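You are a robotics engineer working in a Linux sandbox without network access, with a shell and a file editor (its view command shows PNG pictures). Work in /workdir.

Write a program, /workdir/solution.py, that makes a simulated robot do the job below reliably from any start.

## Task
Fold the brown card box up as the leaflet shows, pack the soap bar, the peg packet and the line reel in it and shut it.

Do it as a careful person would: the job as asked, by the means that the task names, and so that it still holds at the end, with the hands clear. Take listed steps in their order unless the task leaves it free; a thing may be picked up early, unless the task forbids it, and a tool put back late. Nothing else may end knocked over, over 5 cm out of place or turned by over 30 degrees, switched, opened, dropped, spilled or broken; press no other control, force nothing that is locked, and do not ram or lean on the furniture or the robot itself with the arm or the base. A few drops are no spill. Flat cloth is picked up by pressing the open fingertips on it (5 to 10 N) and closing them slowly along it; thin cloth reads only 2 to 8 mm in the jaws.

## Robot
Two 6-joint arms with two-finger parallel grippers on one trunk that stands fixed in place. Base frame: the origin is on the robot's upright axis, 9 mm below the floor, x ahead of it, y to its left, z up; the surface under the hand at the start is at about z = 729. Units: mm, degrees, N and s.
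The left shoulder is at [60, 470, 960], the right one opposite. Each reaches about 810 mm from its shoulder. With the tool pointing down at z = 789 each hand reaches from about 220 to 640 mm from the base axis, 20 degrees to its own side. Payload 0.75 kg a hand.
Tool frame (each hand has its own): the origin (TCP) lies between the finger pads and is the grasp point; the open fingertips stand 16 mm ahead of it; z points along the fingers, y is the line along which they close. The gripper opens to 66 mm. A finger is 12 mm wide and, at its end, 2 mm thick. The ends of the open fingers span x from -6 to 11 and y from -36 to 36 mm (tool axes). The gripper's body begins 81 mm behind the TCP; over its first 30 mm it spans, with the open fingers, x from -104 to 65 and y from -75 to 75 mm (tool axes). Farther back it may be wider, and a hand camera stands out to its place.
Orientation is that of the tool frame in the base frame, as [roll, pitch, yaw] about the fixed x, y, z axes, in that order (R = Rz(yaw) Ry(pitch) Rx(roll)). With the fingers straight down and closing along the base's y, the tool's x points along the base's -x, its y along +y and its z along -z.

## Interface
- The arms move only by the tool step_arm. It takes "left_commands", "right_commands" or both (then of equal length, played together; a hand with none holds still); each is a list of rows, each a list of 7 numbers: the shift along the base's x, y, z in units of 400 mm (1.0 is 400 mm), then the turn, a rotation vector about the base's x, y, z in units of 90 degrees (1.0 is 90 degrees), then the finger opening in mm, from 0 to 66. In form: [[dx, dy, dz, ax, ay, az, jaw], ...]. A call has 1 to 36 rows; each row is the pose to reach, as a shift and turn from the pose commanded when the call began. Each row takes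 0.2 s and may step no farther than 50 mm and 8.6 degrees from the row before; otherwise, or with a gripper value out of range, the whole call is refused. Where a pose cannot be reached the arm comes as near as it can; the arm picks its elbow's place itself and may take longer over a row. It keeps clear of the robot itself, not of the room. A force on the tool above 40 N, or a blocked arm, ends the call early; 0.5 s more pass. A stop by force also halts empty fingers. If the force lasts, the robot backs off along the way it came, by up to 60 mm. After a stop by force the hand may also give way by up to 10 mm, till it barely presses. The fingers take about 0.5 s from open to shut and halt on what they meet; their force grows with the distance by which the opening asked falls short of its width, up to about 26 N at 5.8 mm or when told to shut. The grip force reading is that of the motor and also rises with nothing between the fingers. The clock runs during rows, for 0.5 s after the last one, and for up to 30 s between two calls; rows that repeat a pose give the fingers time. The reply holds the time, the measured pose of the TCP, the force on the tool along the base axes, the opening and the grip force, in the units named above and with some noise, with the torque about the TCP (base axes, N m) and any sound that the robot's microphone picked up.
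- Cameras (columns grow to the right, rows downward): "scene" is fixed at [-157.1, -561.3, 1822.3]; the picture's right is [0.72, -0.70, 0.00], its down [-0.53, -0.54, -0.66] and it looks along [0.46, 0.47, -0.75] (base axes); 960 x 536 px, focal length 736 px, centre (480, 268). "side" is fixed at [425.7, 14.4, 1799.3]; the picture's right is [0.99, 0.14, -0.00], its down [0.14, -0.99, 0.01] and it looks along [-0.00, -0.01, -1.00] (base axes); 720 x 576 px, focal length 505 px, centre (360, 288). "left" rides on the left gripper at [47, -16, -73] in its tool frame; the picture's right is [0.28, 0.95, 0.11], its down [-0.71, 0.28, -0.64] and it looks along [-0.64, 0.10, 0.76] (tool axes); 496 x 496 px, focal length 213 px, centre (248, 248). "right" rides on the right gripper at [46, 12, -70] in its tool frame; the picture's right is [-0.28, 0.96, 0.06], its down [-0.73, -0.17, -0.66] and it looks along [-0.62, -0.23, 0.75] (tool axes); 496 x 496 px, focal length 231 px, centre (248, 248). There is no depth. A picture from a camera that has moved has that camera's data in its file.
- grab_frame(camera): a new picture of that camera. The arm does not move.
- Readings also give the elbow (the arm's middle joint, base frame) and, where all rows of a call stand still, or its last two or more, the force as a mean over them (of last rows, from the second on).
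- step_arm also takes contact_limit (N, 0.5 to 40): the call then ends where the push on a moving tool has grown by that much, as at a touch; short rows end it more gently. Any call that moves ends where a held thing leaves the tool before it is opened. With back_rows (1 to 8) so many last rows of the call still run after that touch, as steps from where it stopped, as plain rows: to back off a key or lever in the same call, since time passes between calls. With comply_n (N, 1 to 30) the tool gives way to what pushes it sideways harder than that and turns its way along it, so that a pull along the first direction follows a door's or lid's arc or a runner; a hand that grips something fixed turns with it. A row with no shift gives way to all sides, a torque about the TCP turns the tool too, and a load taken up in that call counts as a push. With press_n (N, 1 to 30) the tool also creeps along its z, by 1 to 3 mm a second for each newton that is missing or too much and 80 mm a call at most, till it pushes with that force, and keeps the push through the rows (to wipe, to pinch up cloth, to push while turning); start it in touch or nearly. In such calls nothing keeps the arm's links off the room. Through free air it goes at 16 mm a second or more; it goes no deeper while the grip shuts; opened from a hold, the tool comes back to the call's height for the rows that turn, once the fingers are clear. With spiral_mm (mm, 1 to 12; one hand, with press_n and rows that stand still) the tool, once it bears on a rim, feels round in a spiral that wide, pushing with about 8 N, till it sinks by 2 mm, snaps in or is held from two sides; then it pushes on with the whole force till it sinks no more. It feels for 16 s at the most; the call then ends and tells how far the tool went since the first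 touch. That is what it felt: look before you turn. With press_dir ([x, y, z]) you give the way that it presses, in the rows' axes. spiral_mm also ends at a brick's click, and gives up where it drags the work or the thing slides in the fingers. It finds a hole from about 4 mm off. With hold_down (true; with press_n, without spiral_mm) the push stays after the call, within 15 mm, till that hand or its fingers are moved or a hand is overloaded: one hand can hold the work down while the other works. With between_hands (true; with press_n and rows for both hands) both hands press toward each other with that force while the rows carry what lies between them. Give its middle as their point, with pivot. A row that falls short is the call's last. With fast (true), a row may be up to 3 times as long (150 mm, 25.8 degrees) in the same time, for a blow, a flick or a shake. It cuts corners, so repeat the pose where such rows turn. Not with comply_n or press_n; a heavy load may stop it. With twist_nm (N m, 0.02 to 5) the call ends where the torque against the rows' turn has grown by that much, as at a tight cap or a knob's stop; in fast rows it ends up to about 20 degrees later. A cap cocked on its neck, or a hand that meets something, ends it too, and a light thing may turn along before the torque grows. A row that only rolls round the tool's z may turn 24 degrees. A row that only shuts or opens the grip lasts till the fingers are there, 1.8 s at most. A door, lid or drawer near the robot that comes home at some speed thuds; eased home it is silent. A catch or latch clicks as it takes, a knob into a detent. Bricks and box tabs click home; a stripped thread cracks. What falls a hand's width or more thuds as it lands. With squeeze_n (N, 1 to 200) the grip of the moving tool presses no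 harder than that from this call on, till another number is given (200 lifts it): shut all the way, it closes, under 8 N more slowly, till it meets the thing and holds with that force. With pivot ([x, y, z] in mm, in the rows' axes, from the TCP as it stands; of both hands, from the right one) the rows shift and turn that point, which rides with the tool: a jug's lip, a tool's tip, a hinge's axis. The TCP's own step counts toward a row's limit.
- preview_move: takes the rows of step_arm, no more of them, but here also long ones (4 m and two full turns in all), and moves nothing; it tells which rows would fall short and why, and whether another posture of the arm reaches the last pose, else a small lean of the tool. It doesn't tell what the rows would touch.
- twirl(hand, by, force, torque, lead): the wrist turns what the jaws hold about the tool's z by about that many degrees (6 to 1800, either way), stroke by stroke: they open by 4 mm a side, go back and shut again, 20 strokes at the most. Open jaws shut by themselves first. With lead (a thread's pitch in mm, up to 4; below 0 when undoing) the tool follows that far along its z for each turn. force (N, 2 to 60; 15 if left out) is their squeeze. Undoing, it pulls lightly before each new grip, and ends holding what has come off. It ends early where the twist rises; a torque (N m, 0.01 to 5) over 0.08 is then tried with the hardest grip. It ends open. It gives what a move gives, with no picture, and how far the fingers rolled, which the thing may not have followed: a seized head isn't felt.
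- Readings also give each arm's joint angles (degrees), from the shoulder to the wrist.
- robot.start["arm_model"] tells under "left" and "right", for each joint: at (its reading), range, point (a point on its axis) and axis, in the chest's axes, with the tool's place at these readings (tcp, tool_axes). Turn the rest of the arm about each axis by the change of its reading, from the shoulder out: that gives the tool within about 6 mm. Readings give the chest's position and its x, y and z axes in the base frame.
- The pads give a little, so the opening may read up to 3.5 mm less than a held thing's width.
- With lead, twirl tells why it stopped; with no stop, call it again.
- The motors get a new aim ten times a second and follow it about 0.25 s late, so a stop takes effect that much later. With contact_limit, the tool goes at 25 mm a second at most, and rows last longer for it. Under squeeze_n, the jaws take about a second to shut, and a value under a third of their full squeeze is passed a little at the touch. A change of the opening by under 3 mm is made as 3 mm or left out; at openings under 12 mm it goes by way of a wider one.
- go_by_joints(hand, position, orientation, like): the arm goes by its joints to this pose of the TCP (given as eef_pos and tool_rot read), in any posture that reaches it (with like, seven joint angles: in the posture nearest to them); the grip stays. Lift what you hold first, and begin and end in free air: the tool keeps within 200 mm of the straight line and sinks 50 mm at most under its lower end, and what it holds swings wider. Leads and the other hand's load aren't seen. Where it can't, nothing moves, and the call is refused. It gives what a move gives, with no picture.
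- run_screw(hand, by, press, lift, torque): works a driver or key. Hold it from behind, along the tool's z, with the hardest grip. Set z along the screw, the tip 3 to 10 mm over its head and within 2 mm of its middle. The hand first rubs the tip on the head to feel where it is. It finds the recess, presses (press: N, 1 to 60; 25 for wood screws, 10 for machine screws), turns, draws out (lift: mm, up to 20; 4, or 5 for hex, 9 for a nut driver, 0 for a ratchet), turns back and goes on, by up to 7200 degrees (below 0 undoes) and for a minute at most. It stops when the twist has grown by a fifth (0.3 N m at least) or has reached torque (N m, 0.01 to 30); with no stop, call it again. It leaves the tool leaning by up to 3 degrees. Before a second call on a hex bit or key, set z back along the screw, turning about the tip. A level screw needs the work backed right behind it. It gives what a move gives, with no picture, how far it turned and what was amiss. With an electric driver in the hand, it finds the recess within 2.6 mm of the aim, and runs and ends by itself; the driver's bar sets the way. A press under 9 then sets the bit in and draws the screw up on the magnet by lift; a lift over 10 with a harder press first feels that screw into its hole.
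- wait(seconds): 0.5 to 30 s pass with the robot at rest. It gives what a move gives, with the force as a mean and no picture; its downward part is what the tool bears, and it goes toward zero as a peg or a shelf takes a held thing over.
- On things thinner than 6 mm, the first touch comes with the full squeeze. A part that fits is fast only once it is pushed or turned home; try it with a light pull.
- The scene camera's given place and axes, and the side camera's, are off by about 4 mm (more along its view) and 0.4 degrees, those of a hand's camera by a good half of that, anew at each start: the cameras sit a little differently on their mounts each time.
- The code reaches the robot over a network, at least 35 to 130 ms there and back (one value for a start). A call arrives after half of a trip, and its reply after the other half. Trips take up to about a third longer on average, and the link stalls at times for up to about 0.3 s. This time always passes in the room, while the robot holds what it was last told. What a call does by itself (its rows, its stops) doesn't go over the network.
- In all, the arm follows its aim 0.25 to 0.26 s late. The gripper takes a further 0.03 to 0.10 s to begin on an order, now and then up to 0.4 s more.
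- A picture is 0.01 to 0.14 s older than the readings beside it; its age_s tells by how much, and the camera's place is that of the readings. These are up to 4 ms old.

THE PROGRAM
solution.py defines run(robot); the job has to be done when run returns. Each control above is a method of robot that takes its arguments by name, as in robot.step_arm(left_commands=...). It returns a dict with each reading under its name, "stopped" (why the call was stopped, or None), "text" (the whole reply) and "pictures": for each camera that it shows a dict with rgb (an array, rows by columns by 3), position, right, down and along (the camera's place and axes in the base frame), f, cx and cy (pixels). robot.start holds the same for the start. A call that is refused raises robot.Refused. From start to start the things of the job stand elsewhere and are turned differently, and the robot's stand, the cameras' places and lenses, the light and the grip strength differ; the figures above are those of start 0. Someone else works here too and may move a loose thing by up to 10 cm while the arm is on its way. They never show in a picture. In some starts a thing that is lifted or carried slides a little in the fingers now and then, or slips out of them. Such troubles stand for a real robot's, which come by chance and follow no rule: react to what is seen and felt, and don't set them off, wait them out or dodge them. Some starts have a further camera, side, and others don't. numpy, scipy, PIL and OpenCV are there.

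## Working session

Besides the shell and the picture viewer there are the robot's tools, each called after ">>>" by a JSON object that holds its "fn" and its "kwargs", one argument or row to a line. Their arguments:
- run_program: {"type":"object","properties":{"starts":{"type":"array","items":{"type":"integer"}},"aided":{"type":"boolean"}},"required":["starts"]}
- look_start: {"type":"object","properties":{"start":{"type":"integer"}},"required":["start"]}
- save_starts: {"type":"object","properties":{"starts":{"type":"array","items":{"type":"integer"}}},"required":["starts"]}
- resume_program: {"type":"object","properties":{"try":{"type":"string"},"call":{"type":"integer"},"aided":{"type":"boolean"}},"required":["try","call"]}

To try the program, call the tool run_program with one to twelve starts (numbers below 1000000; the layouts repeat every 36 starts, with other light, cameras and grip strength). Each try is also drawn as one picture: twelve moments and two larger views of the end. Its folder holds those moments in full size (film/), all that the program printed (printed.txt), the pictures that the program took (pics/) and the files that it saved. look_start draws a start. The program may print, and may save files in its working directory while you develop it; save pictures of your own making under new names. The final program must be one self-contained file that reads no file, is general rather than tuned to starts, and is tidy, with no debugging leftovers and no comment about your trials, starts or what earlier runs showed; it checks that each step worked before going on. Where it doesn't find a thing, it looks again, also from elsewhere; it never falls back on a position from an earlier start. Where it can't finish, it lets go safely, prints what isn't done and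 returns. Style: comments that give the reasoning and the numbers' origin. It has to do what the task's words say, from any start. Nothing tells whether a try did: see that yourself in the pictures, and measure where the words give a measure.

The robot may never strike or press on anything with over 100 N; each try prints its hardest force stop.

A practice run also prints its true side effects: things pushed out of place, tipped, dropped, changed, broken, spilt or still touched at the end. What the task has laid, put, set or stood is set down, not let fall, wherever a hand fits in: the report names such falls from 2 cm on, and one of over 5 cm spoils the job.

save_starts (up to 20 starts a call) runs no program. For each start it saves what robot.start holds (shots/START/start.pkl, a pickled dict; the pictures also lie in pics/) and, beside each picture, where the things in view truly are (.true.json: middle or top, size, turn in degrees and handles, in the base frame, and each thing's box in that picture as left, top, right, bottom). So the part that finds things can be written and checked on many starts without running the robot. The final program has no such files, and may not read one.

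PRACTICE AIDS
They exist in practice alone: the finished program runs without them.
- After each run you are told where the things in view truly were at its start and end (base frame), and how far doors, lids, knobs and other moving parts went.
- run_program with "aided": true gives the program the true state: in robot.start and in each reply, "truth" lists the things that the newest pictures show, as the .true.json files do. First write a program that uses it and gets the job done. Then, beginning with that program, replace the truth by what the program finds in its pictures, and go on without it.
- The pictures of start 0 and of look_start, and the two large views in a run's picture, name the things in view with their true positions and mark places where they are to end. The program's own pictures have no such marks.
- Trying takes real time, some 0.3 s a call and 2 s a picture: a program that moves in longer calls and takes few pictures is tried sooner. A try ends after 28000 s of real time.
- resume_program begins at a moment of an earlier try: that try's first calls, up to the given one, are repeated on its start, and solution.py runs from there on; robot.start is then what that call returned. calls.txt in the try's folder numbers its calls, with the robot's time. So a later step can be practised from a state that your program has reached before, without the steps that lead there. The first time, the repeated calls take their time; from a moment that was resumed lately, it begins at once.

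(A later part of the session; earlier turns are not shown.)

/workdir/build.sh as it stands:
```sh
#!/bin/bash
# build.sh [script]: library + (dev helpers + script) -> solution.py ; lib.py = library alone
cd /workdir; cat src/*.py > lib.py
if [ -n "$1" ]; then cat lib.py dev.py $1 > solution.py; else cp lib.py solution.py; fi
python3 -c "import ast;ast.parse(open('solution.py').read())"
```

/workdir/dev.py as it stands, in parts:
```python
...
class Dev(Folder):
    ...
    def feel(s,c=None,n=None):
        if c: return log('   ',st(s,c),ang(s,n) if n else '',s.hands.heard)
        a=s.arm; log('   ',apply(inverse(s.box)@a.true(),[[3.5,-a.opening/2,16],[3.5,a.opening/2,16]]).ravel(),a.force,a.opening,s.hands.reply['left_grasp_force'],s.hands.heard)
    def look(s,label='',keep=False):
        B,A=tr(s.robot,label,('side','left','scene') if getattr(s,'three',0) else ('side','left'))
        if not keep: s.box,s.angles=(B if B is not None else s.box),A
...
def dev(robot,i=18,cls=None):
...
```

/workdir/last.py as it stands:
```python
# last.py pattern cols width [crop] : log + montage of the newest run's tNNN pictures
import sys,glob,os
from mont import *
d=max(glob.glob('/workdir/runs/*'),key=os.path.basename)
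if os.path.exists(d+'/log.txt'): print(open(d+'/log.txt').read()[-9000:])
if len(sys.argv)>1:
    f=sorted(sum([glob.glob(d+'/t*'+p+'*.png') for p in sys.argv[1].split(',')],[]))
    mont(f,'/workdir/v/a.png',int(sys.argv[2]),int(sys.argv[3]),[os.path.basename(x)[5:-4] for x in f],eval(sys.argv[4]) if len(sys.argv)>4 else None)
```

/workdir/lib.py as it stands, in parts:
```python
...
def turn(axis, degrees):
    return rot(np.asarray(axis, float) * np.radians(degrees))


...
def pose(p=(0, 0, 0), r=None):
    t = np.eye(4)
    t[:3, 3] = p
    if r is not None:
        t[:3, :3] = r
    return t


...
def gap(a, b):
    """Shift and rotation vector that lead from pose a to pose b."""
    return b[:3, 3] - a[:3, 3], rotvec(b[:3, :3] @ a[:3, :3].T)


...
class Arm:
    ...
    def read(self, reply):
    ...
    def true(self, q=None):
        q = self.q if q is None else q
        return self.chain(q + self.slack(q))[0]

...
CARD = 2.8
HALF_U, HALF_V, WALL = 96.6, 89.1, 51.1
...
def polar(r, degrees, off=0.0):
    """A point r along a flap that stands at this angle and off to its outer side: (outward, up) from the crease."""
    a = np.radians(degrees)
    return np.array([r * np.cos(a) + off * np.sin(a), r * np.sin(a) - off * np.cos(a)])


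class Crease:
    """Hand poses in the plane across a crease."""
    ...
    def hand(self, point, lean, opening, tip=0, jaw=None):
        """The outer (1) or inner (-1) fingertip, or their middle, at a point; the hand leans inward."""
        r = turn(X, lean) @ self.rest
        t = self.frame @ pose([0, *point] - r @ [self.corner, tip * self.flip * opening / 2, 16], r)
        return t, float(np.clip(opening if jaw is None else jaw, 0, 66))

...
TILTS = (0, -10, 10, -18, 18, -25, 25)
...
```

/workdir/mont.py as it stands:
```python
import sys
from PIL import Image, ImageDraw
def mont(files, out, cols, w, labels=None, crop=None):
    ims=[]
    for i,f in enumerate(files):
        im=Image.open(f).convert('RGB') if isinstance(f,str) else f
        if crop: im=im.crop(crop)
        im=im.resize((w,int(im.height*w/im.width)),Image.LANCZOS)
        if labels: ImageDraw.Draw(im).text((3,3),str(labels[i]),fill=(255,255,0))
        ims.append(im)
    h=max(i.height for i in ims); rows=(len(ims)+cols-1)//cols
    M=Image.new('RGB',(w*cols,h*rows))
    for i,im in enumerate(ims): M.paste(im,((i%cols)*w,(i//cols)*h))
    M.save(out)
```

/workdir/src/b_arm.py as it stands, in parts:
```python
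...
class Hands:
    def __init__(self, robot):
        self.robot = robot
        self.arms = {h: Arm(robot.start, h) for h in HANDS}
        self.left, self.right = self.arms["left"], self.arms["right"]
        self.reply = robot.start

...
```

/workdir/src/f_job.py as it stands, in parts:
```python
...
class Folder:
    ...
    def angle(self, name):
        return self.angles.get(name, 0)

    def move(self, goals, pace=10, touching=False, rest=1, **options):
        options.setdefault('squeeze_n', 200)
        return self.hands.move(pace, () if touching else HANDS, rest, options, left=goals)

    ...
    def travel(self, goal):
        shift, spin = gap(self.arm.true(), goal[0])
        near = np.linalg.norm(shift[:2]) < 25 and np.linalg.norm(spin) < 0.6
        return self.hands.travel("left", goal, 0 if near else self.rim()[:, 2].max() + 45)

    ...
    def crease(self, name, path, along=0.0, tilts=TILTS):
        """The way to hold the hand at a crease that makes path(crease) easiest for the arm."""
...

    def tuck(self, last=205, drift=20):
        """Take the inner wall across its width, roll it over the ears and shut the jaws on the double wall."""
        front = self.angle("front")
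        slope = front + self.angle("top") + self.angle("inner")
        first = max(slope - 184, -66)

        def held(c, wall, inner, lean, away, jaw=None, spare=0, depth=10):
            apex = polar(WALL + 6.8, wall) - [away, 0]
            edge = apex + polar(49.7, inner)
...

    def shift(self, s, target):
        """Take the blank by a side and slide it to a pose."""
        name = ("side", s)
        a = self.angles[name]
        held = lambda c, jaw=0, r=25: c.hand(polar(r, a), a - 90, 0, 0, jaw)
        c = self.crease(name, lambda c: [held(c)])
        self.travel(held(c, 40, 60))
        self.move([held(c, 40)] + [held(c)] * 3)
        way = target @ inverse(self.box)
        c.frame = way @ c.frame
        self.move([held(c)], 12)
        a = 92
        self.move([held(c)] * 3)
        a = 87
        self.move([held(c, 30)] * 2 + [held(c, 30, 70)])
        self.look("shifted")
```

```bash
cd /workdir; python3 last.py side 4 400 "(180,0,520,300)" | cut -c1-150 | grep -v "# crease"
```

```text
resumed 573_79_42_152 [573.   78.8  41.9 152.3]
308 begin [397.9 362.2 719.8] yaw -3.9 tilt 0 top=1.5 inner=90.1 s-=83.9 e--=78.8 e-+=78.1 s+=76.7 e+-=78.7 e++=79.4
315 shifted [400.2 337.3 719.8] yaw -0.8 tilt 0 top=1.4 inner=90.1 s-=83.9 e--=78.7 e-+=78.1 s+=81.7 e+-=78.6 e++=79.4
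  # -2.9
    in 1.7,1.6 out 58.0,-0.7 (-0.7) F [ 6.5 -8.6 13.4] o 56.4 g 8.6  
    in -0.6,3.3 out 37.4,44.1 (49.7) F [ 0.3 -4.2 19.3] o 55.8 g 5.9 [49.3, 3.6, 97.6] 
328 free [400.6 342.9 719.8] yaw -1.4 tilt 0 front=25.5 top=1.4 inner=90.6 s-=82.0 e--=78.9 e-+=78.0 s+=80.8 e+-=78.8 e++=79.4
    in -7.8,1.8 out 45.2,-0.4 (-0.5) F [ 3.1 -1.1 19.7] o 53.0 g 4.4  
    in -7.6,3.5 out 22.3,34.8 (57.3) F [ 3.7 -2.7  9.7] o 43.2 g 1.1 [82.1, 1.2, 90.4] 
343 free [400.3 349.7 719.8] yaw -1.9 tilt 0 front=46.3 top=1.2 inner=90.4 s-=78.9 e--=78.9 e-+=77.9 s+=77.5 e+-=78.8 e++=79.3
    in -12.4,1.6 out 35.5,-0.4 (-0.7) F [ 3.1 -2.5 13.4] o 47.9 g 2.2  
    in -8.0,4.2 out 12.1,24.0 (63.4) F [ 0.9 -3.   2.9] o 28.2 g 3.3 [100.7, 1.6, 73.3] 
357 free [403.  363.  719.9] yaw -2.1 tilt 0 front=56.7 top=0.8 inner=73.7 s-=69.0 e--=82.2 e-+=77.8 s+=69.0 e+-=82.4 e++=79.1
    in -12.5,1.6 out 26.6,0.2 (0.4) F [ 3.3 -2.1 14.7] o 39.1 g 2.1  
    in -8.2,3.4 out 8.5,18.3 (65.2) F [ 1.1 -7.1 15.9] o 22.4 g 6.8 [110.6, 1.0, 59.7] 
371 free [405.1 378.1 719.8] yaw -3.0 tilt 0 front=63.6 top=0.9 inner=73.5 s-=66.8 e--=87.6 e-+=77.7 s+=65.6 e+-=87.5 e++=79.1
```

```bash
cd /workdir
python3 - <<'E'
s=open('src/f_job.py').read()
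i=s.index("    def tuck("); j=s.index("    def shift(")
open('x/old_tuck.py','w').write(s[i:j])
s=s[:i]+'''    def tuck(self, opening=20, drift=25):
        """Set the jaws on the front wall's top like a fork, push it upright and sink down astride it."""
        front = self.angle("front")
        slope = front + self.angle("top") + self.angle("inner")
        first = max(slope - 205, -66)

        def held(c, wall, lean, depth, away, opening=opening, jaw=None):
            corner = polar(WALL + 6.8 + 1, wall, CARD / 2) - [away, 0]
            return c.hand(corner + polar(depth, lean - 90), lean, opening, 1, jaw)

        def roll(c):
            keys = np.array([[front, first, 8, 0], [76, -32, 9, drift / 2], [90, -15, 10, drift], [90, -5, 20, drift + 5], [90, 0, 42, drift + 8]])
            return [held(c, *[np.interp(i, [0, 6, 12, 16, 20], k) for k in keys.T]) for i in range(21)]

        c = self.crease("front", roll)
        self.travel(held(c, front, first, -15, -5))
        self.move([held(c, front, first, 3, -5)])
        self.feel(c, "front")
        for k in range(10):
            self.move(roll(c)[1 + 2 * k:3 + 2 * k], 20, True, 0)
            self.feel(c, "front")
        self.move([held(c, 90, 0, 42, drift + 8, 9, 0)] * 4, 20, True)
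        self.feel(c, "front")
        self.look("tucked", keep=True)
        self.arm.push = -15 * Z
        self.move([held(c, 90, 0, 45, drift + 8, 9, 0)] * 3, 20, True)
        self.feel(c, "front")
        self.arm.push = 0 * Z
        self.move([c.hand([-drift - 11, 16], 0, 0), c.hand([-drift - 11, 16], 0, 30), c.hand([-drift - 11, 16], 0, 30), c.hand([-drift - 11, 80], 0, 30)])
        self.look("free")

'''+s[j:]
open('src/f_job.py','w').write(s)
E
cat > x/f1.py <<'E'
def main(robot):
    J=dev(robot); J.look('begin')
    J.shift(-1,pose([390,365,J.box[2,3]],turn(Z,-5)))
    J.shift(1,pose([380,355,J.box[2,3]],turn(Z,-5)))
    J.tuck()
E
./build.sh x/f1.py; sed -n 370,372p runs/053_start18/calls.txt
```

```text
370 690.1 s grab_frame
371 692.7 s step_arm
372 692.8 s grab_frame
```

>>> {"fn": "resume_program", "kwargs": {
  "try": "053_start18",
  "call": 371,
  "aided": true
}}

```text
start 18: the program ran to its end; ended at 749 s after 48 calls; force stops 0; side effects: none; picture: runs/054_start18/film.png
truly, at the start (base frame, mm): brown card box middle [392.0, 46.0, 720.0], turned -4.0 degrees; soap bar middle [319.0, -212.0, 734.0], turned 91.0 degrees; brown card box inside top [392.0, 48.0, 721.0], turned -4.0 degrees; peg packet middle [422.0, -238.0, 734.0], turned -42.0 degrees; line reel middle [489.0, -291.0, 734.0], turned 123.0 degrees; small white tray middle [406.0, -248.0, 725.0], turned -103.0 degrees; brown card box inner wall middle [381.0, -126.0, 720.0], turned to -0.0 degrees (shut 90.0, open 0.0); brown card box left side middle [270.0, 54.0, 720.0], turned to 0.0 degrees (shut 90.0, open 0.0); brown card box wall top middle [382.0, -97.0, 720.0], turned to -0.0 degrees (shut 90.0, open 0.0); brown card box back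 wall middle [399.0, 161.0, 720.0], turned to -0.0 degrees (shut 90.0, open 0.0); brown card box left back ear middle [278.0, 168.0, 720.0], turned to 0.0 degrees (shut 90.0, open 0.0); brown card box front wall middle [384.0, -69.0, 720.0], turned to -0.0 degrees (shut 90.0, open 0.0); brown card box left front ear middle [263.0, -61.0, 720.0], turned to -0.0 degrees (shut 90.0, open 0.0); brown card box right side middle [514.0, 38.0, 720.0], turned to 0.0 degrees (shut 90.0, open 0.0); brown card box right front ear middle [506.0, -77.0, 720.0], turned to -0.0 degrees (shut 90.0, open 0.0); brown card box right back ear middle [521.0, 152.0, 720.0], turned to 0.0 degrees (shut 90.0, open 0.0)
truly, at the end (base frame, mm): brown card box middle [380.0, 387.0, 720.0], turned -6.0 degrees; soap bar middle [319.0, -212.0, 734.0], turned 91.0 degrees; brown card box inside top [380.0, 388.0, 721.0], turned -6.0 degrees; peg packet middle [422.0, -238.0, 734.0], turned -42.0 degrees; line reel middle [489.0, -291.0, 734.0], turned 123.0 degrees; brown card box inner wall middle [372.0, 304.0, 773.0], turned to 86.7 degrees (shut 90.0, open 0.0); brown card box wall top middle [369.0, 279.0, 770.0], turned to 27.8 degrees (shut 90.0, open 0.0); brown card box front wall middle [370.0, 288.0, 744.0], turned to 67.3 degrees (shut 90.0, open 0.0); brown card box left front ear middle [303.0, 307.0, 747.0], turned to 86.7 degrees (shut 90.0, open 0.0); brown card box left side middle [282.0, 397.0, 745.0], turned to 86.0 degrees (shut 90.0, open 0.0); brown card box right side middle [478.0, 377.0, 745.0], turned to 86.0 degrees (shut 90.0, open 0.0); brown card box right back ear middle [459.0, 470.0, 747.0], turned to 79.0 degrees (shut 90.0, open 0.0); brown card box left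 back ear middle [319.0, 485.0, 747.0], turned to 77.7 degrees (shut 90.0, open 0.0); brown card box back wall middle [392.0, 501.0, 720.0], turned to -0.0 degrees (shut 90.0, open 0.0); small white tray middle [406.0, -248.0, 725.0], turned -103.0 degrees; brown card box lid middle [403.0, 610.0, 720.0], turned to 0.0 degrees (shut 90.0, open 0.0)
truly, parts that move: brown card box inner wall turns from 90 (shut) to 0 (open) degrees: -0 at the start, -0 to 126.7 on the way, 86.7 at the end; brown card box left side turns from 90 (shut) to 0 (open) degrees: 0 at the start, 0 to 91.7 on the way, 86 at the end; brown card box wall top turns from 90 (shut) to 0 (open) degrees: -0 at the start, -0.4 to 59 on the way, 27.8 at the end; brown card box back wall turns from 90 (shut) to 0 (open) degrees: -0 at the start, -0.3 to 0.4 on the way, -0 at the end; brown card box left back ear turns from 90 (shut) to 0 (open) degrees: 0 at the start, 0 to 78.1 on the way, 77.7 at the end; brown card box front wall turns from 90 (shut) to 0 (open) degrees: -0 at the start, -0 to 110.6 on the way, 67.3 at the end; brown card box left front ear turns from 90 (shut) to 0 (open) degrees: -0 at the start, -0 to 152.4 on the way, 86.7 at the end; brown card box right side turns from 90 (shut) to 0 (open) degrees: 0 at the start, 0 to 91.9 on the way, 86 at the end
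MOVE 699.3 None ["left hand out of reach, approached as far as the arm can: row 27 (row 27: the arm would meet the robot's body; short by 7.0 mm and 0.0 degrees)"]
MOVE 703.5 None ["left hand out of reach, approached as far as the arm can: row 3 (row 3: the arm would meet the robot's body; short by 7.0 mm and 1.0 degrees)"]
```

```bash
cd /workdir; python3 last.py side,left 4 400 | cut -c1-150 | grep -v "# crease"
```

```text
resumed 693_80_53_154 [692.7  80.3  52.9 154.4]
371 begin [405.1 378.1 719.8] yaw -3.0 tilt 0 front=63.6 top=0.9 inner=73.5 s-=66.8 e--=87.6 e-+=77.7 s+=65.6 e+-=87.5 e++=79.1
378 shifted [391.  353.2 719.9] yaw -5.8 tilt 0 front=58.1 inner=73.5 s-=84.1 e--=87.6 e-+=77.7 s+=65.7 e+-=87.3 e++=79.1
385 shifted [380.  356.  719.8] yaw -5.2 tilt 0 front=58.1 inner=73.5 s-=84.0 e--=87.5 e-+=77.7 s+=81.7 e+-=87.5 e++=79.1
    in 26.9,64.4 out 35.2,45.7 (52.4) F [  6.6 -11.4  -7.2] o 20.4 g 0.1 [58.1, -0.4, 73.5] 
    in 3.8,63.6 out 15.6,46.9 (71.7) F [ 6.4 -8.2 -5.5] o 20.4 g 0.0 [62.7, -0.0, 77.7] 
    in -7.2,63.0 out 7.5,48.9 (81.2) F [ 6.8 -8.7 -5.3] o 20.4 g 0.3 [63.4, 0.4, 83.8] 
    in -18.8,61.5 out -1.6,50.6 (91.8) F [ 6.  -6.5 -3.9] o 20.4 g 0.4 [65.8, 0.9, 91.2] 
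    in -27.4,60.9 out -9.1,51.8 (100.0) F [ 5.7 -7.5 -4. ] o 20.4 g 0.9 [68.9, 1.2, 94.1] 
    in -36.0,59.6 out -16.9,52.4 (107.8) F [ 6.1 -6.4 -3.1] o 20.4 g 0.4 [74.4, 1.4, 98.4] 
    in -44.5,56.7 out -24.8,51.4 (115.7) F [ 7.2 -5.9 -2.7] o 20.4 g 0.2 [82.8, 1.8, 102.8] 
    in -48.3,53.2 out -28.2,49.6 (119.6) F [ 4.7 -4.3  1.4] o 20.4 g 0.1 [86.4, 2.8, 109.8] 
    in -50.5,45.2 out -30.2,43.3 (124.9) F [ 6.2 -4.7  1.3] o 20.4 g 0.6 [90.0, 4.7, 125.4] 
    in -52.0,35.8 out -30.9,35.0 (131.4) F [-2.4  1.2 17.8] o 21.1 g 5.1 [90.4, 16.3, 126.7] 
    in -50.9,25.2 out -30.2,25.3 (140.0) F [ 0.6 -0.3 16.7] o 20.7 g 7.5 [90.5, 29.7, 125.4] 
    in -38.9,20.9 out -30.7,20.9 (145.7) F [-2.4  4.6 12.1] o 8.2 g 31.6 [90.6, 55.4, 123.4] 
412 tucked [384.  387.  720.1] yaw -5.4 tilt 0 front=90.6 top=56.7 inner=122.6 s-=87.5 e--=90.0 e-+=77.7 s+=87.5 e+-=90.0 e++=79.0
    in -38.9,20.4 out -30.7,20.4 (146.3) F [ 0.8  2.7 30.9] o 8.2 g 31.8 [90.5, 59.0, 120.4] 
417 free [380.1 386.8 719.7] yaw -5.8 tilt 0 front=67.3 top=27.8 inner=86.7 s-=86.0 e--=86.7 e-+=77.7 s+=86.0 e+-=86.7 e++=79.0
```

View /workdir/v/a.png

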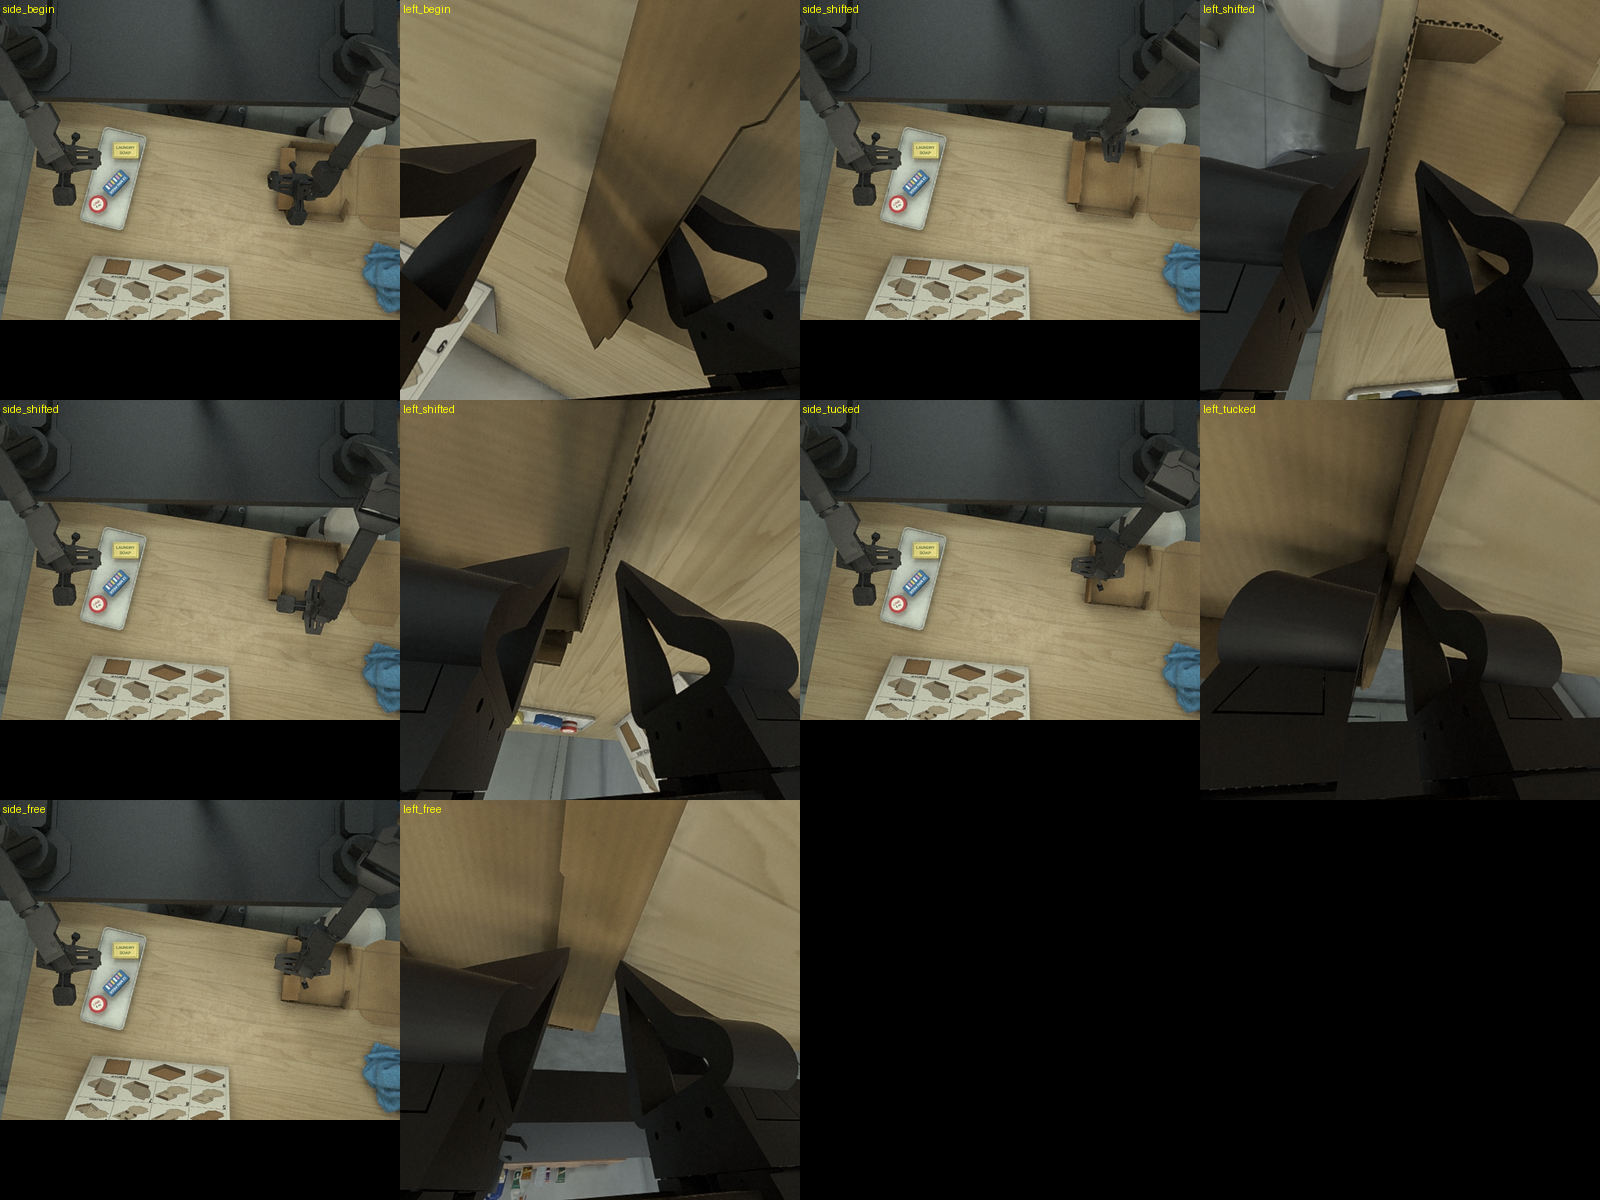

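```bash
cd /workdir
cat > x/f1.py <<'E'
def main(robot):
    J=dev(robot); 
    c=Crease(pose([384,387,720],turn(Z,-5.4)),{},'front',0,0,1)
    c=min([Crease(pose([384,387,720],turn(Z,-5.4)),{},'front',0,t,f) for t in TILTS for f in (1,-1)],key=lambda c:np.linalg.norm(gap(c.hand([0,0],0,0)[0],J.arm.true())[1]))
    J.feel(c,'front')
    J.move([c.hand([-3.4,21],0,0,0,13)]*2+[c.hand([-3.4,42],0,0,0,13)]+[c.hand([-3.4,42],0,0)]*3,10); J.feel(c,'front')
    J.arm.push=-8*Z
    for l in (0,8,16,24,32,40):
        J.move([c.hand([-3.4,42],l,0)]*2,10,True,0); J.feel(c,'front')
    J.look('tucked',keep=True)
    J.arm.push=0*Z
    J.move([c.hand([-3.4,42],40,0,0,30)]*2+[c.hand([-3.4,90],0,0,0,30)]); J.look('free')
E
./build.sh x/f1.py; sed -n 408,412p runs/054_start18/calls.txt
```

```text
408 739.7 s grab_frame
409 741.2 s step_arm
410 741.2 s grab_frame
411 743.3 s step_arm
412 743.4 s grab_frame
```

>>> {"fn": "resume_program", "kwargs": {
  "try": "054_start18",
  "call": 411,
  "aided": true
}}

```text
start 18: the program crashed; ended at 743 s after 1 calls; force stops 0; side effects: gift box front is still touched; gift box inner is still touched; picture: runs/055_start18/film.png
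truly, at the start (base frame, mm): brown card box middle [392.0, 46.0, 720.0], turned -4.0 degrees; soap bar middle [319.0, -212.0, 734.0], turned 91.0 degrees; brown card box inside top [392.0, 48.0, 721.0], turned -4.0 degrees; peg packet middle [422.0, -238.0, 734.0], turned -42.0 degrees; line reel middle [489.0, -291.0, 734.0], turned 123.0 degrees; small white tray middle [406.0, -248.0, 725.0], turned -103.0 degrees; brown card box inner wall middle [381.0, -126.0, 720.0], turned to -0.0 degrees (shut 90.0, open 0.0); brown card box left side middle [270.0, 54.0, 720.0], turned to 0.0 degrees (shut 90.0, open 0.0); brown card box wall top middle [382.0, -97.0, 720.0], turned to -0.0 degrees (shut 90.0, open 0.0); brown card box back wall middle [399.0, 161.0, 720.0], turned to -0.0 degrees (shut 90.0, open 0.0); brown card box left back ear middle [278.0, 168.0, 720.0], turned to 0.0 degrees (shut 90.0, open 0.0); brown card box front wall middle [384.0, -69.0, 720.0], turned to -0.0 degrees (shut 90.0, open 0.0); brown card box left front ear middle [263.0, -61.0, 720.0], turned to -0.0 degrees (shut 90.0, open 0.0); brown card box right side middle [514.0, 38.0, 720.0], turned to 0.0 degrees (shut 90.0, open 0.0); brown card box right front ear middle [506.0, -77.0, 720.0], turned to -0.0 degrees (shut 90.0, open 0.0); brown card box right back ear middle [521.0, 152.0, 720.0], turned to 0.0 degrees (shut 90.0, open 0.0)
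truly, at the end (base frame, mm): brown card box middle [384.0, 387.0, 720.0], turned -5.0 degrees; soap bar middle [319.0, -212.0, 734.0], turned 91.0 degrees; brown card box inside top [384.0, 389.0, 721.0], turned -5.0 degrees; peg packet middle [422.0, -238.0, 734.0], turned -42.0 degrees; line reel middle [489.0, -291.0, 734.0], turned 123.0 degrees; brown card box inner wall middle [376.0, 305.0, 749.0], turned to 123.3 degrees (shut 90.0, open 0.0); brown card box front wall middle [376.0, 299.0, 745.0], turned to 90.6 degrees (shut 90.0, open 0.0); brown card box wall top middle [376.0, 302.0, 773.0], turned to 55.6 degrees (shut 90.0, open 0.0); brown card box right front ear middle [444.0, 295.0, 747.0], turned to 90.0 degrees (shut 90.0, open 0.0); brown card box left front ear middle [308.0, 308.0, 747.0], turned to 90.0 degrees (shut 90.0, open 0.0); brown card box right side middle [481.0, 378.0, 746.0], turned to 87.5 degrees (shut 90.0, open 0.0); brown card box left side middle [287.0, 396.0, 746.0], turned to 87.5 degrees (shut 90.0, open 0.0); brown card box right back ear middle [462.0, 471.0, 747.0], turned to 79.0 degrees (shut 90.0, open 0.0); brown card box left back ear middle [323.0, 485.0, 747.0], turned to 77.7 degrees (shut 90.0, open 0.0); brown card box back wall middle [395.0, 501.0, 720.0], turned to -0.2 degrees (shut 90.0, open 0.0); small white tray middle [406.0, -248.0, 725.0], turned -103.0 degrees
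truly, parts that move: brown card box inner wall turns from 90 (shut) to 0 (open) degrees: -0 at the start, -0 to 126.7 on the way, 123.3 at the end; brown card box left side turns from 90 (shut) to 0 (open) degrees: 0 at the start, 0 to 91.7 on the way, 87.5 at the end; brown card box wall top turns from 90 (shut) to 0 (open) degrees: -0 at the start, -0.4 to 55.6 on the way, 55.6 at the end; brown card box back wall turns from 90 (shut) to 0 (open) degrees: -0 at the start, -0.2 to 0.4 on the way, -0.2 at the end; brown card box left back ear turns from 90 (shut) to 0 (open) degrees: 0 at the start, 0 to 77.7 on the way, 77.7 at the end; brown card box front wall turns from 90 (shut) to 0 (open) degrees: -0 at the start, -0 to 90.6 on the way, 90.6 at the end; brown card box left front ear turns from 90 (shut) to 0 (open) degrees: -0 at the start, -0 to 90 on the way, 90 at the end; brown card box right side turns from 90 (shut) to 0 (open) degrees: 0 at the start, 0 to 91.9 on the way, 87.5 at the end
Traceback (most recent call last):
  File "solution.py", line 941, in run
    try: main(robot)
         ~~~~^^^^^^^
  File "solution.py", line 952, in main
    J.feel(c,'front')
    ~~~~~~^^^^^^^^^^^
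  File "solution.py", line 902, in feel
    if c: return log('   ',st(s,c),ang(s,n) if n else '',s.hands.heard)
                                                         ^^^^^^^^^^^^^
AttributeError: 'Hands' object has no attribute 'heard'
```

```bash
cd /workdir; python3 last.py side,left 4 400 | cut -c1-190 | grep -v "# crease"
```

```text
resumed 743_75_60_151 [743.3  75.2  60.4 151.3]
Traceback (most recent call last):
  File "/workdir/last.py", line 8, in <module>
    mont(f,'/workdir/v/a.png',int(sys.argv[2]),int(sys.argv[3]),[os.path.basename(x)[5:-4] for x in f],eval(sys.argv[4]) if len(sys.argv)>4 else None)
    ~~~~^^^^^^^^^^^^^^^^^^^^^^^^^^^^^^^^^^^^^^^^^^^^^^^^^^^^^^^^^^^^^^^^^^^^^^^^^^^^^^^^^^^^^^^^^^^^^^^^^^^^^^^^^^^^^^^^^^^^^^^^^^^^^^^^^^^^^^^^^^^^^^
  File "/workdir/mont.py", line 11, in mont
    h=max(i.height for i in ims); rows=(len(ims)+cols-1)//cols
ValueError: max() iterable argument is empty
```

```bash
cd /workdir && sed -i 's/        self.reply = robot.start$/        self.reply, self.heard = robot.start, ""/' src/b_arm.py && ./build.sh x/f1.py
```

```text
(no output)
```

>>> {"fn": "resume_program", "kwargs": {
  "try": "054_start18",
  "call": 411,
  "aided": true
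}}

```text
start 18: the program ran to its end; ended at 749 s after 7 calls; force stops 0; side effects: gift box front is still touched; gift box inner is still touched; picture: runs/056_start18/film.png
truly, at the start (base frame, mm): brown card box middle [392.0, 46.0, 720.0], turned -4.0 degrees; soap bar middle [319.0, -212.0, 734.0], turned 91.0 degrees; brown card box inside top [392.0, 48.0, 721.0], turned -4.0 degrees; peg packet middle [422.0, -238.0, 734.0], turned -42.0 degrees; line reel middle [489.0, -291.0, 734.0], turned 123.0 degrees; small white tray middle [406.0, -248.0, 725.0], turned -103.0 degrees; brown card box inner wall middle [381.0, -126.0, 720.0], turned to -0.0 degrees (shut 90.0, open 0.0); brown card box left side middle [270.0, 54.0, 720.0], turned to 0.0 degrees (shut 90.0, open 0.0); brown card box wall top middle [382.0, -97.0, 720.0], turned to -0.0 degrees (shut 90.0, open 0.0); brown card box back wall middle [399.0, 161.0, 720.0], turned to -0.0 degrees (shut 90.0, open 0.0); brown card box left back ear middle [278.0, 168.0, 720.0], turned to 0.0 degrees (shut 90.0, open 0.0); brown card box front wall middle [384.0, -69.0, 720.0], turned to -0.0 degrees (shut 90.0, open 0.0); brown card box left front ear middle [263.0, -61.0, 720.0], turned to -0.0 degrees (shut 90.0, open 0.0); brown card box right side middle [514.0, 38.0, 720.0], turned to 0.0 degrees (shut 90.0, open 0.0); brown card box right front ear middle [506.0, -77.0, 720.0], turned to -0.0 degrees (shut 90.0, open 0.0); brown card box right back ear middle [521.0, 152.0, 720.0], turned to 0.0 degrees (shut 90.0, open 0.0)
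truly, at the end (base frame, mm): brown card box middle [376.0, 389.0, 726.0], turned -6.0 degrees; soap bar middle [319.0, -212.0, 734.0], turned 91.0 degrees; brown card box inside top [376.0, 391.0, 728.0], turned -6.0 degrees; peg packet middle [422.0, -238.0, 734.0], turned -42.0 degrees; line reel middle [489.0, -291.0, 734.0], turned 123.0 degrees; brown card box inner wall middle [367.0, 309.0, 762.0], turned to 120.5 degrees (shut 90.0, open 0.0); brown card box front wall middle [367.0, 303.0, 758.0], turned to 90.5 degrees (shut 90.0, open 0.0); brown card box wall top middle [367.0, 308.0, 785.0], turned to 58.9 degrees (shut 90.0, open 0.0); brown card box right side middle [473.0, 381.0, 752.0], turned to 87.8 degrees (shut 90.0, open 0.0); brown card box left side middle [279.0, 402.0, 752.0], turned to 87.8 degrees (shut 90.0, open 0.0); brown card box right back ear middle [455.0, 474.0, 746.0], turned to 79.0 degrees (shut 90.0, open 0.0); brown card box left back ear middle [317.0, 490.0, 746.0], turned to 77.7 degrees (shut 90.0, open 0.0); brown card box back wall middle [388.0, 503.0, 720.0], turned to 4.2 degrees (shut 90.0, open 0.0); small white tray middle [406.0, -248.0, 725.0], turned -103.0 degrees; brown card box lid middle [400.0, 612.0, 720.0], turned to 0.0 degrees (shut 90.0, open 0.0); brown card box right lid wing middle [511.0, 604.0, 720.0], turned to 0.3 degrees (shut 90.0, open 0.0)
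truly, parts that move: brown card box inner wall turns from 90 (shut) to 0 (open) degrees: -0 at the start, -0 to 123.6 on the way, 120.5 at the end; brown card box left side turns from 90 (shut) to 0 (open) degrees: 0 at the start, 0 to 87.8 on the way, 87.8 at the end; brown card box wall top turns from 90 (shut) to 0 (open) degrees: -0 at the start, -0 to 58.9 on the way, 58.9 at the end; brown card box back wall turns from 90 (shut) to 0 (open) degrees: -0 at the start, -1.9 to 4.2 on the way, 4.2 at the end; brown card box left back ear turns from 90 (shut) to 0 (open) degrees: 0 at the start, 0 to 77.7 on the way, 77.7 at the end; brown card box front wall turns from 90 (shut) to 0 (open) degrees: -0 at the start, -0 to 90.6 on the way, 90.5 at the end; brown card box left front ear turns from 90 (shut) to 0 (open) degrees: -0 at the start, -0 to -0 on the way, -0 at the end; brown card box right side turns from 90 (shut) to 0 (open) degrees: 0 at the start, 0 to 87.8 on the way, 87.8 at the end
```

```bash
cd /workdir; python3 last.py side,left 4 400 | cut -c1-190 | grep -v "# crease"
```

```text
resumed 743_75_60_151 [743.3  75.2  60.4 151.3]
    in -7.6,20.7 out 0.6,20.7 (88.4) F [-2.4  4.6 12.1] o 8.2 g 32.0 [90.6, 55.4, 123.4] 
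    in -6.1,40.5 out 2.1,40.5 (87.1) F [-0.8  0.1 -7.2] o 8.2 g 26.9 [90.6, 57.1, 122.1] 
    in -9.1,39.8 out -0.9,39.8 (91.4) F [ 4.  -1.8  1.1] o 8.2 g 26.8 [90.6, 57.8, 121.5] 
    in -10.2,33.2 out -2.1,34.3 (93.5) F [ 7.8 -4.9 -1.7] o 8.2 g 28.0 [90.5, 58.9, 120.5] 
FAILED the left arm does not reach [373. 306. 777.] [  19.   22.  124.   28.   34. -174.]
Traceback (most recent call last):
  File "/workdir/last.py", line 8, in <module>
    mont(f,'/workdir/v/a.png',int(sys.argv[2]),int(sys.argv[3]),[os.path.basename(x)[5:-4] for x in f],eval(sys.argv[4]) if len(sys.argv)>4 else None)
    ~~~~^^^^^^^^^^^^^^^^^^^^^^^^^^^^^^^^^^^^^^^^^^^^^^^^^^^^^^^^^^^^^^^^^^^^^^^^^^^^^^^^^^^^^^^^^^^^^^^^^^^^^^^^^^^^^^^^^^^^^^^^^^^^^^^^^^^^^^^^^^^^^^
  File "/workdir/mont.py", line 11, in mont
    h=max(i.height for i in ims); rows=(len(ims)+cols-1)//cols
ValueError: max() iterable argument is empty
```

```bash
cd /workdir && python3 - <<'E'
s=open('src/f_job.py').read()
i=s.index("        def roll(c):\n            keys = np.array([[front, first, 8, 0]"); j=s.index("    def shift(")
s=s[:i]+'''        def roll(c):
            keys = np.array([[front, first, 8, 0], [max(76, front), max(-32, first), 9, drift / 2], [90, -15, 10, drift], [90, 0, 22, drift + 5]])
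            return [held(c, *[np.interp(i, [0, 6, 12, 16], k) for k in keys.T]) for i in range(17)]

        grip = lambda c, lean, jaw=0, z=38: c.hand([-drift - 9, z], lean, 0, 0, jaw)
        c = self.crease("front", lambda c: roll(c) + [grip(c, 15), grip(c, 30)])
        self.travel(held(c, front, first, -15, -5))
        self.move([held(c, front, first, 3, -5)])
        self.feel(c, "front")
        for k in range(4):
            self.move(roll(c)[1 + 4 * k:5 + 4 * k], 20, True, 0)
            self.feel(c, "front")
        self.move([grip(c, 0)] * 4, 20, True)
        self.feel(c, "front")
        self.arm.push = -12 * Z
        for lean in (0, 7, 14, 21, 28):
            self.move([grip(c, lean)] * 3, 20, True)
            self.feel(c, "front")
        self.look("tucked", keep=True)
        self.arm.push = 0 * Z
        self.move([grip(c, 0), grip(c, 0, 30), grip(c, 0, 30), grip(c, 0, 30, 90)])
        self.look("free")

'''+s[j:]
open('src/f_job.py','w').write(s)
E
cat > x/f1.py <<'E'
def main(robot):
    J=dev(robot); J.look('begin')
    J.tuck()
E
./build.sh x/f1.py
```

```text
(no output)
```

>>> {"fn": "resume_program", "kwargs": {
  "try": "054_start18",
  "call": 417,
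  "aided": true
}}

```text
start 18: the program ran to its end; ended at 778 s after 31 calls; force stops 0; side effects: none; picture: runs/057_start18/film.png
truly, at the start (base frame, mm): brown card box middle [392.0, 46.0, 720.0], turned -4.0 degrees; soap bar middle [319.0, -212.0, 734.0], turned 91.0 degrees; brown card box inside top [392.0, 48.0, 721.0], turned -4.0 degrees; peg packet middle [422.0, -238.0, 734.0], turned -42.0 degrees; line reel middle [489.0, -291.0, 734.0], turned 123.0 degrees; small white tray middle [406.0, -248.0, 725.0], turned -103.0 degrees; brown card box inner wall middle [381.0, -126.0, 720.0], turned to -0.0 degrees (shut 90.0, open 0.0); brown card box left side middle [270.0, 54.0, 720.0], turned to 0.0 degrees (shut 90.0, open 0.0); brown card box wall top middle [382.0, -97.0, 720.0], turned to -0.0 degrees (shut 90.0, open 0.0); brown card box back wall middle [399.0, 161.0, 720.0], turned to -0.0 degrees (shut 90.0, open 0.0); brown card box left back ear middle [278.0, 168.0, 720.0], turned to 0.0 degrees (shut 90.0, open 0.0); brown card box front wall middle [384.0, -69.0, 720.0], turned to -0.0 degrees (shut 90.0, open 0.0); brown card box left front ear middle [263.0, -61.0, 720.0], turned to -0.0 degrees (shut 90.0, open 0.0); brown card box right side middle [514.0, 38.0, 720.0], turned to 0.0 degrees (shut 90.0, open 0.0); brown card box right front ear middle [506.0, -77.0, 720.0], turned to -0.0 degrees (shut 90.0, open 0.0); brown card box right back ear middle [521.0, 152.0, 720.0], turned to 0.0 degrees (shut 90.0, open 0.0)
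truly, at the end (base frame, mm): brown card box middle [391.0, 478.0, 720.0], turned -8.0 degrees; soap bar middle [319.0, -212.0, 734.0], turned 91.0 degrees; brown card box inside top [391.0, 479.0, 721.0], turned -8.0 degrees; peg packet middle [422.0, -238.0, 734.0], turned -42.0 degrees; line reel middle [489.0, -291.0, 734.0], turned 123.0 degrees; brown card box wall top middle [373.0, 355.0, 761.0], turned to 28.3 degrees (shut 90.0, open 0.0); brown card box inner wall middle [377.0, 378.0, 772.0], turned to 84.8 degrees (shut 90.0, open 0.0); brown card box front wall middle [376.0, 373.0, 739.0], turned to 48.1 degrees (shut 90.0, open 0.0); brown card box left front ear middle [309.0, 401.0, 748.0], turned to 86.8 degrees (shut 90.0, open 0.0); brown card box right side middle [490.0, 463.0, 745.0], turned to 81.6 degrees (shut 90.0, open 0.0); brown card box left side middle [293.0, 492.0, 745.0], turned to 84.0 degrees (shut 90.0, open 0.0); small white tray middle [406.0, -248.0, 725.0], turned -103.0 degrees; brown card box right back ear middle [476.0, 558.0, 749.0], turned to 78.9 degrees (shut 90.0, open 0.0); brown card box left back ear middle [334.0, 579.0, 748.0], turned to 77.6 degrees (shut 90.0, open 0.0); brown card box back wall middle [408.0, 591.0, 720.0], turned to -0.1 degrees (shut 90.0, open 0.0); brown card box lid middle [423.0, 700.0, 720.0], turned to 0.1 degrees (shut 90.0, open 0.0)
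truly, parts that move: brown card box inner wall turns from 90 (shut) to 0 (open) degrees: -0 at the start, -0 to 123.6 on the way, 84.8 at the end; brown card box left side turns from 90 (shut) to 0 (open) degrees: 0 at the start, 0 to 88.4 on the way, 84 at the end; brown card box wall top turns from 90 (shut) to 0 (open) degrees: -0 at the start, -0 to 59 on the way, 28.3 at the end; brown card box back wall turns from 90 (shut) to 0 (open) degrees: -0 at the start, -0.6 to -0 on the way, -0.1 at the end; brown card box left back ear turns from 90 (shut) to 0 (open) degrees: 0 at the start, 0 to 77.7 on the way, 77.6 at the end; brown card box front wall turns from 90 (shut) to 0 (open) degrees: -0 at the start, -0 to 90.6 on the way, 48.1 at the end; brown card box left front ear turns from 90 (shut) to 0 (open) degrees: -0 at the start, -0 to 86.8 on the way, 86.8 at the end; brown card box right side turns from 90 (shut) to 0 (open) degrees: 0 at the start, 0 to 88.4 on the way, 81.6 at the end
```

```bash
cd /workdir; python3 last.py side,left 4 400 | cut -c1-190 | grep -v "# crease"
```

```text
resumed 748_74_61_163 [748.4  74.2  60.6 163. ]
417 begin [380.1 386.8 719.8] yaw -5.8 tilt 0 front=67.3 top=27.8 inner=86.7 s-=86.0 e-+=77.7 s+=86.0 e++=79.0
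    in 9.0,58.4 out 27.4,50.5 (61.5) F [ 0.1 -1.   3.9] o 20.1 g 0.1 [67.3, 27.8, 86.7] 
    in -10.5,55.1 out 8.0,47.2 (80.3) F [ 7.4 -6.5 -5.2] o 20.1 g 0.1 [67.4, 27.8, 86.5] 
    in -27.6,55.9 out -8.7,48.9 (100.1) F [ 6.5 -5.7 -4.7] o 20.1 g 0.2 [67.4, 27.7, 86.4] 
    in -44.7,55.3 out -25.3,50.0 (116.8) F [ 7.4 -6.  -3.7] o 20.1 g 0.4 [67.6, 27.7, 86.1] 
    in -44.7,53.6 out -24.6,53.8 (114.5) F [-4.  -1.9 24.1] o 20.1 g 0.2 [67.6, 31.0, 87.6] 
    in -31.8,50.7 out -31.8,50.7 (122.1) F [-4.5  2.2  3. ] o 0.0 g 25.7 [58.7, 28.9, 84.8] 
    in -34.1,39.6 out -34.1,39.6 (130.7) F [ 0.9 -0.6  4.7] o 0.0 g 25.8 [40.8, 28.8, 84.8] 
    in -35.3,35.9 out -35.3,35.9 (134.6) F [ 2.5 -2.1  4.1] o 0.0 g 25.7 [35.7, 28.8, 84.8] 
    in -35.7,32.1 out -35.7,32.1 (138.0) F [ 1.3 -1.6  5. ] o 0.0 g 25.7 [30.6, 28.5, 84.8] 
    in -36.1,31.5 out -36.1,31.5 (139.0) F [ 1.3 -1.6  4.3] o 0.0 g 25.4 [31.5, 28.3, 84.8] 
    in -35.5,31.1 out -35.5,31.1 (138.8) F [ 1.2 -1.2  4.1] o 0.0 g 25.6 [31.0, 28.3, 84.8] 
443 tucked [390.9 474.7 719.8] yaw -8.2 tilt 0 front=31.0 top=28.3 inner=84.8 s-=84.0 e--=86.8 e-+=77.6 s+=81.6 e+-=84.7 e++=78.9
446 free [391.1 477.8 719.8] yaw -8.3 tilt 0 front=48.1 top=28.3 inner=84.8 s-=84.0 e--=86.8 e-+=77.6 s+=81.6 e+-=84.7? e++=78.9
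```

```bash
cd /workdir && python3 - <<'E'
s=open('src/f_job.py').read()
s=s.replace("first = max(slope - 205, -66)","first = np.clip(slope - 215, -66, -40)")
s=s.replace("[[front, first, 8, 0], [max(76, front), max(-32, first), 9, drift / 2], [90, -15, 10, drift], [90, 0, 22, drift + 5]]","[[front, first, 11, 0], [76, -38, 14, drift / 2], [88, -24, 21, drift], [90, 0, 24, drift + 5]]")
s=s.replace("corner = polar(WALL + 6.8 + 1, wall, CARD / 2) - [away, 0]","corner = polar(WALL, wall, CARD / 2) + polar(7.8, wall + self.angle('top')) - [away, 0]")
s=s.replace("jaw=0, z=38:","jaw=0, z=36:")
open('src/f_job.py','w').write(s)
E
./build.sh x/f1.py
```

```text
(no output)
```

>>> {"fn": "resume_program", "kwargs": {
  "try": "054_start18",
  "call": 385,
  "aided": true
}}

```text
start 18: the program ran to its end; ended at 751 s after 30 calls; force stops 0; side effects: none; picture: runs/058_start18/film.png
truly, at the start (base frame, mm): brown card box middle [392.0, 46.0, 720.0], turned -4.0 degrees; soap bar middle [319.0, -212.0, 734.0], turned 91.0 degrees; brown card box inside top [392.0, 48.0, 721.0], turned -4.0 degrees; peg packet middle [422.0, -238.0, 734.0], turned -42.0 degrees; line reel middle [489.0, -291.0, 734.0], turned 123.0 degrees; small white tray middle [406.0, -248.0, 725.0], turned -103.0 degrees; brown card box inner wall middle [381.0, -126.0, 720.0], turned to -0.0 degrees (shut 90.0, open 0.0); brown card box left side middle [270.0, 54.0, 720.0], turned to 0.0 degrees (shut 90.0, open 0.0); brown card box wall top middle [382.0, -97.0, 720.0], turned to -0.0 degrees (shut 90.0, open 0.0); brown card box back wall middle [399.0, 161.0, 720.0], turned to -0.0 degrees (shut 90.0, open 0.0); brown card box left back ear middle [278.0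, 168.0, 720.0], turned to 0.0 degrees (shut 90.0, open 0.0); brown card box front wall middle [384.0, -69.0, 720.0], turned to -0.0 degrees (shut 90.0, open 0.0); brown card box left front ear middle [263.0, -61.0, 720.0], turned to -0.0 degrees (shut 90.0, open 0.0); brown card box right side middle [514.0, 38.0, 720.0], turned to 0.0 degrees (shut 90.0, open 0.0); brown card box right front ear middle [506.0, -77.0, 720.0], turned to -0.0 degrees (shut 90.0, open 0.0); brown card box right back ear middle [521.0, 152.0, 720.0], turned to 0.0 degrees (shut 90.0, open 0.0)
truly, at the end (base frame, mm): brown card box middle [385.0, 388.0, 720.0], turned -5.0 degrees; soap bar middle [319.0, -212.0, 734.0], turned 91.0 degrees; brown card box inside top [385.0, 389.0, 721.0], turned -5.0 degrees; peg packet middle [422.0, -238.0, 734.0], turned -42.0 degrees; line reel middle [489.0, -291.0, 734.0], turned 123.0 degrees; brown card box inner wall middle [377.0, 303.0, 774.0], turned to 89.0 degrees (shut 90.0, open 0.0); brown card box wall top middle [375.0, 278.0, 770.0], turned to 22.8 degrees (shut 90.0, open 0.0); brown card box front wall middle [376.0, 289.0, 743.0], turned to 66.2 degrees (shut 90.0, open 0.0); brown card box left front ear middle [307.0, 307.0, 748.0], turned to 86.8 degrees (shut 90.0, open 0.0); brown card box right side middle [483.0, 378.0, 745.0], turned to 84.3 degrees (shut 90.0, open 0.0); brown card box left side middle [286.0, 397.0, 745.0], turned to 84.3 degrees (shut 90.0, open 0.0); brown card box right back ear middle [464.0, 472.0, 748.0], turned to 79.0 degrees (shut 90.0, open 0.0); brown card box left back ear middle [323.0, 486.0, 748.0], turned to 77.7 degrees (shut 90.0, open 0.0); brown card box back wall middle [396.0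, 502.0, 720.0], turned to -0.0 degrees (shut 90.0, open 0.0); small white tray middle [406.0, -248.0, 725.0], turned -103.0 degrees; brown card box lid middle [406.0, 611.0, 720.0], turned to 0.0 degrees (shut 90.0, open 0.0)
truly, parts that move: brown card box inner wall turns from 90 (shut) to 0 (open) degrees: -0 at the start, -0 to 127.9 on the way, 89 at the end; brown card box left side turns from 90 (shut) to 0 (open) degrees: 0 at the start, 0 to 91.7 on the way, 84.3 at the end; brown card box wall top turns from 90 (shut) to 0 (open) degrees: -0 at the start, -0.4 to 46.1 on the way, 22.8 at the end; brown card box back wall turns from 90 (shut) to 0 (open) degrees: -0 at the start, -0 to 0.4 on the way, -0 at the end; brown card box left back ear turns from 90 (shut) to 0 (open) degrees: 0 at the start, 0 to 77.7 on the way, 77.7 at the end; brown card box front wall turns from 90 (shut) to 0 (open) degrees: -0 at the start, -0 to 90.5 on the way, 66.2 at the end; brown card box left front ear turns from 90 (shut) to 0 (open) degrees: -0 at the start, -0 to 89.9 on the way, 86.8 at the end; brown card box right side turns from 90 (shut) to 0 (open) degrees: 0 at the start, 0 to 91.9 on the way, 84.3 at the end
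```

```bash
cd /workdir; python3 last.py side,left 4 400 | cut -c1-190 | grep -v "# crease"
```

```text
resumed 722_95_69_160 [722.4  95.4  68.8 160.1]
385 begin [380.  356.  719.8] yaw -5.2 tilt 0 front=58.1 inner=73.5 s-=84.0 e--=87.5 e-+=77.7 s+=81.7 e+-=87.5 e++=79.1
    in 28.0,65.1 out 36.3,46.5 (52.0) F [  7.  -10.8  -7.4] o 20.4 g 0.1 [58.1, -0.4, 73.5] 
    in -10.3,61.3 out 3.4,46.2 (85.8) F [ 5.7 -8.8 -4.4] o 20.4 g 0.5 [61.1, 0.1, 86.7] 
    in -29.7,57.3 out -12.7,46.1 (105.4) F [ 4.7 -8.  -2.3] o 20.4 g 1.2 [75.7, 2.0, 103.4] 
    in -46.1,55.1 out -28.0,47.3 (120.6) F [ 0.5 -1.1 -0.9] o 19.7 g 0.2 [88.2, 0.5, 106.4] 
    in -48.4,44.5 out -28.3,44.5 (122.4) F [ 1.8  0.4 11.7] o 20.1 g 2.2 [90.0, 9.6, 121.2] 
    in -41.9,44.7 out -24.2,44.8 (118.4) F [-5.6  4.4  3.6] o 17.7 g 33.1 [89.9, 10.6, 123.6] 
    in -41.3,44.0 out -24.6,44.1 (119.1) F [ 0.9  0.6 18.4] o 16.7 g 33.0 [90.1, 10.4, 126.3] 
    in -39.2,42.2 out -24.3,44.1 (118.8) F [ 2.3 -2.2 24.5] o 15.0 g 32.8 [90.5, 18.4, 127.9] 
    in -37.4,41.3 out -23.3,44.9 (117.4) F [ 2.2 -3.5 17.9] o 14.6 g 33.1 [90.5, 26.9, 127.1] 
    in -35.9,40.1 out -22.6,45.3 (116.5) F [-1.6 -3.1 24.8] o 14.3 g 33.1 [90.5, 35.8, 125.6] 
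    in -34.2,39.2 out -22.0,45.9 (115.6) F [-0.2 -6.1 24.2] o 13.9 g 33.1 [90.5, 45.4, 124.4] 
410 tucked [384.9 381.2 719.9] yaw -5.2 tilt 0 front=90.5 top=46.1 inner=124.3 s-=87.4 e--=89.9 e-+=77.7 s+=87.4 e+-=89.9 e++=79.0
413 free [384.9 387.7 719.8] yaw -5.4 tilt 0 front=66.2 top=22.8 inner=89.0 s-=84.3 e--=86.8 e-+=77.7 s+=84.3 e+-=85.8 e++=79.0
```

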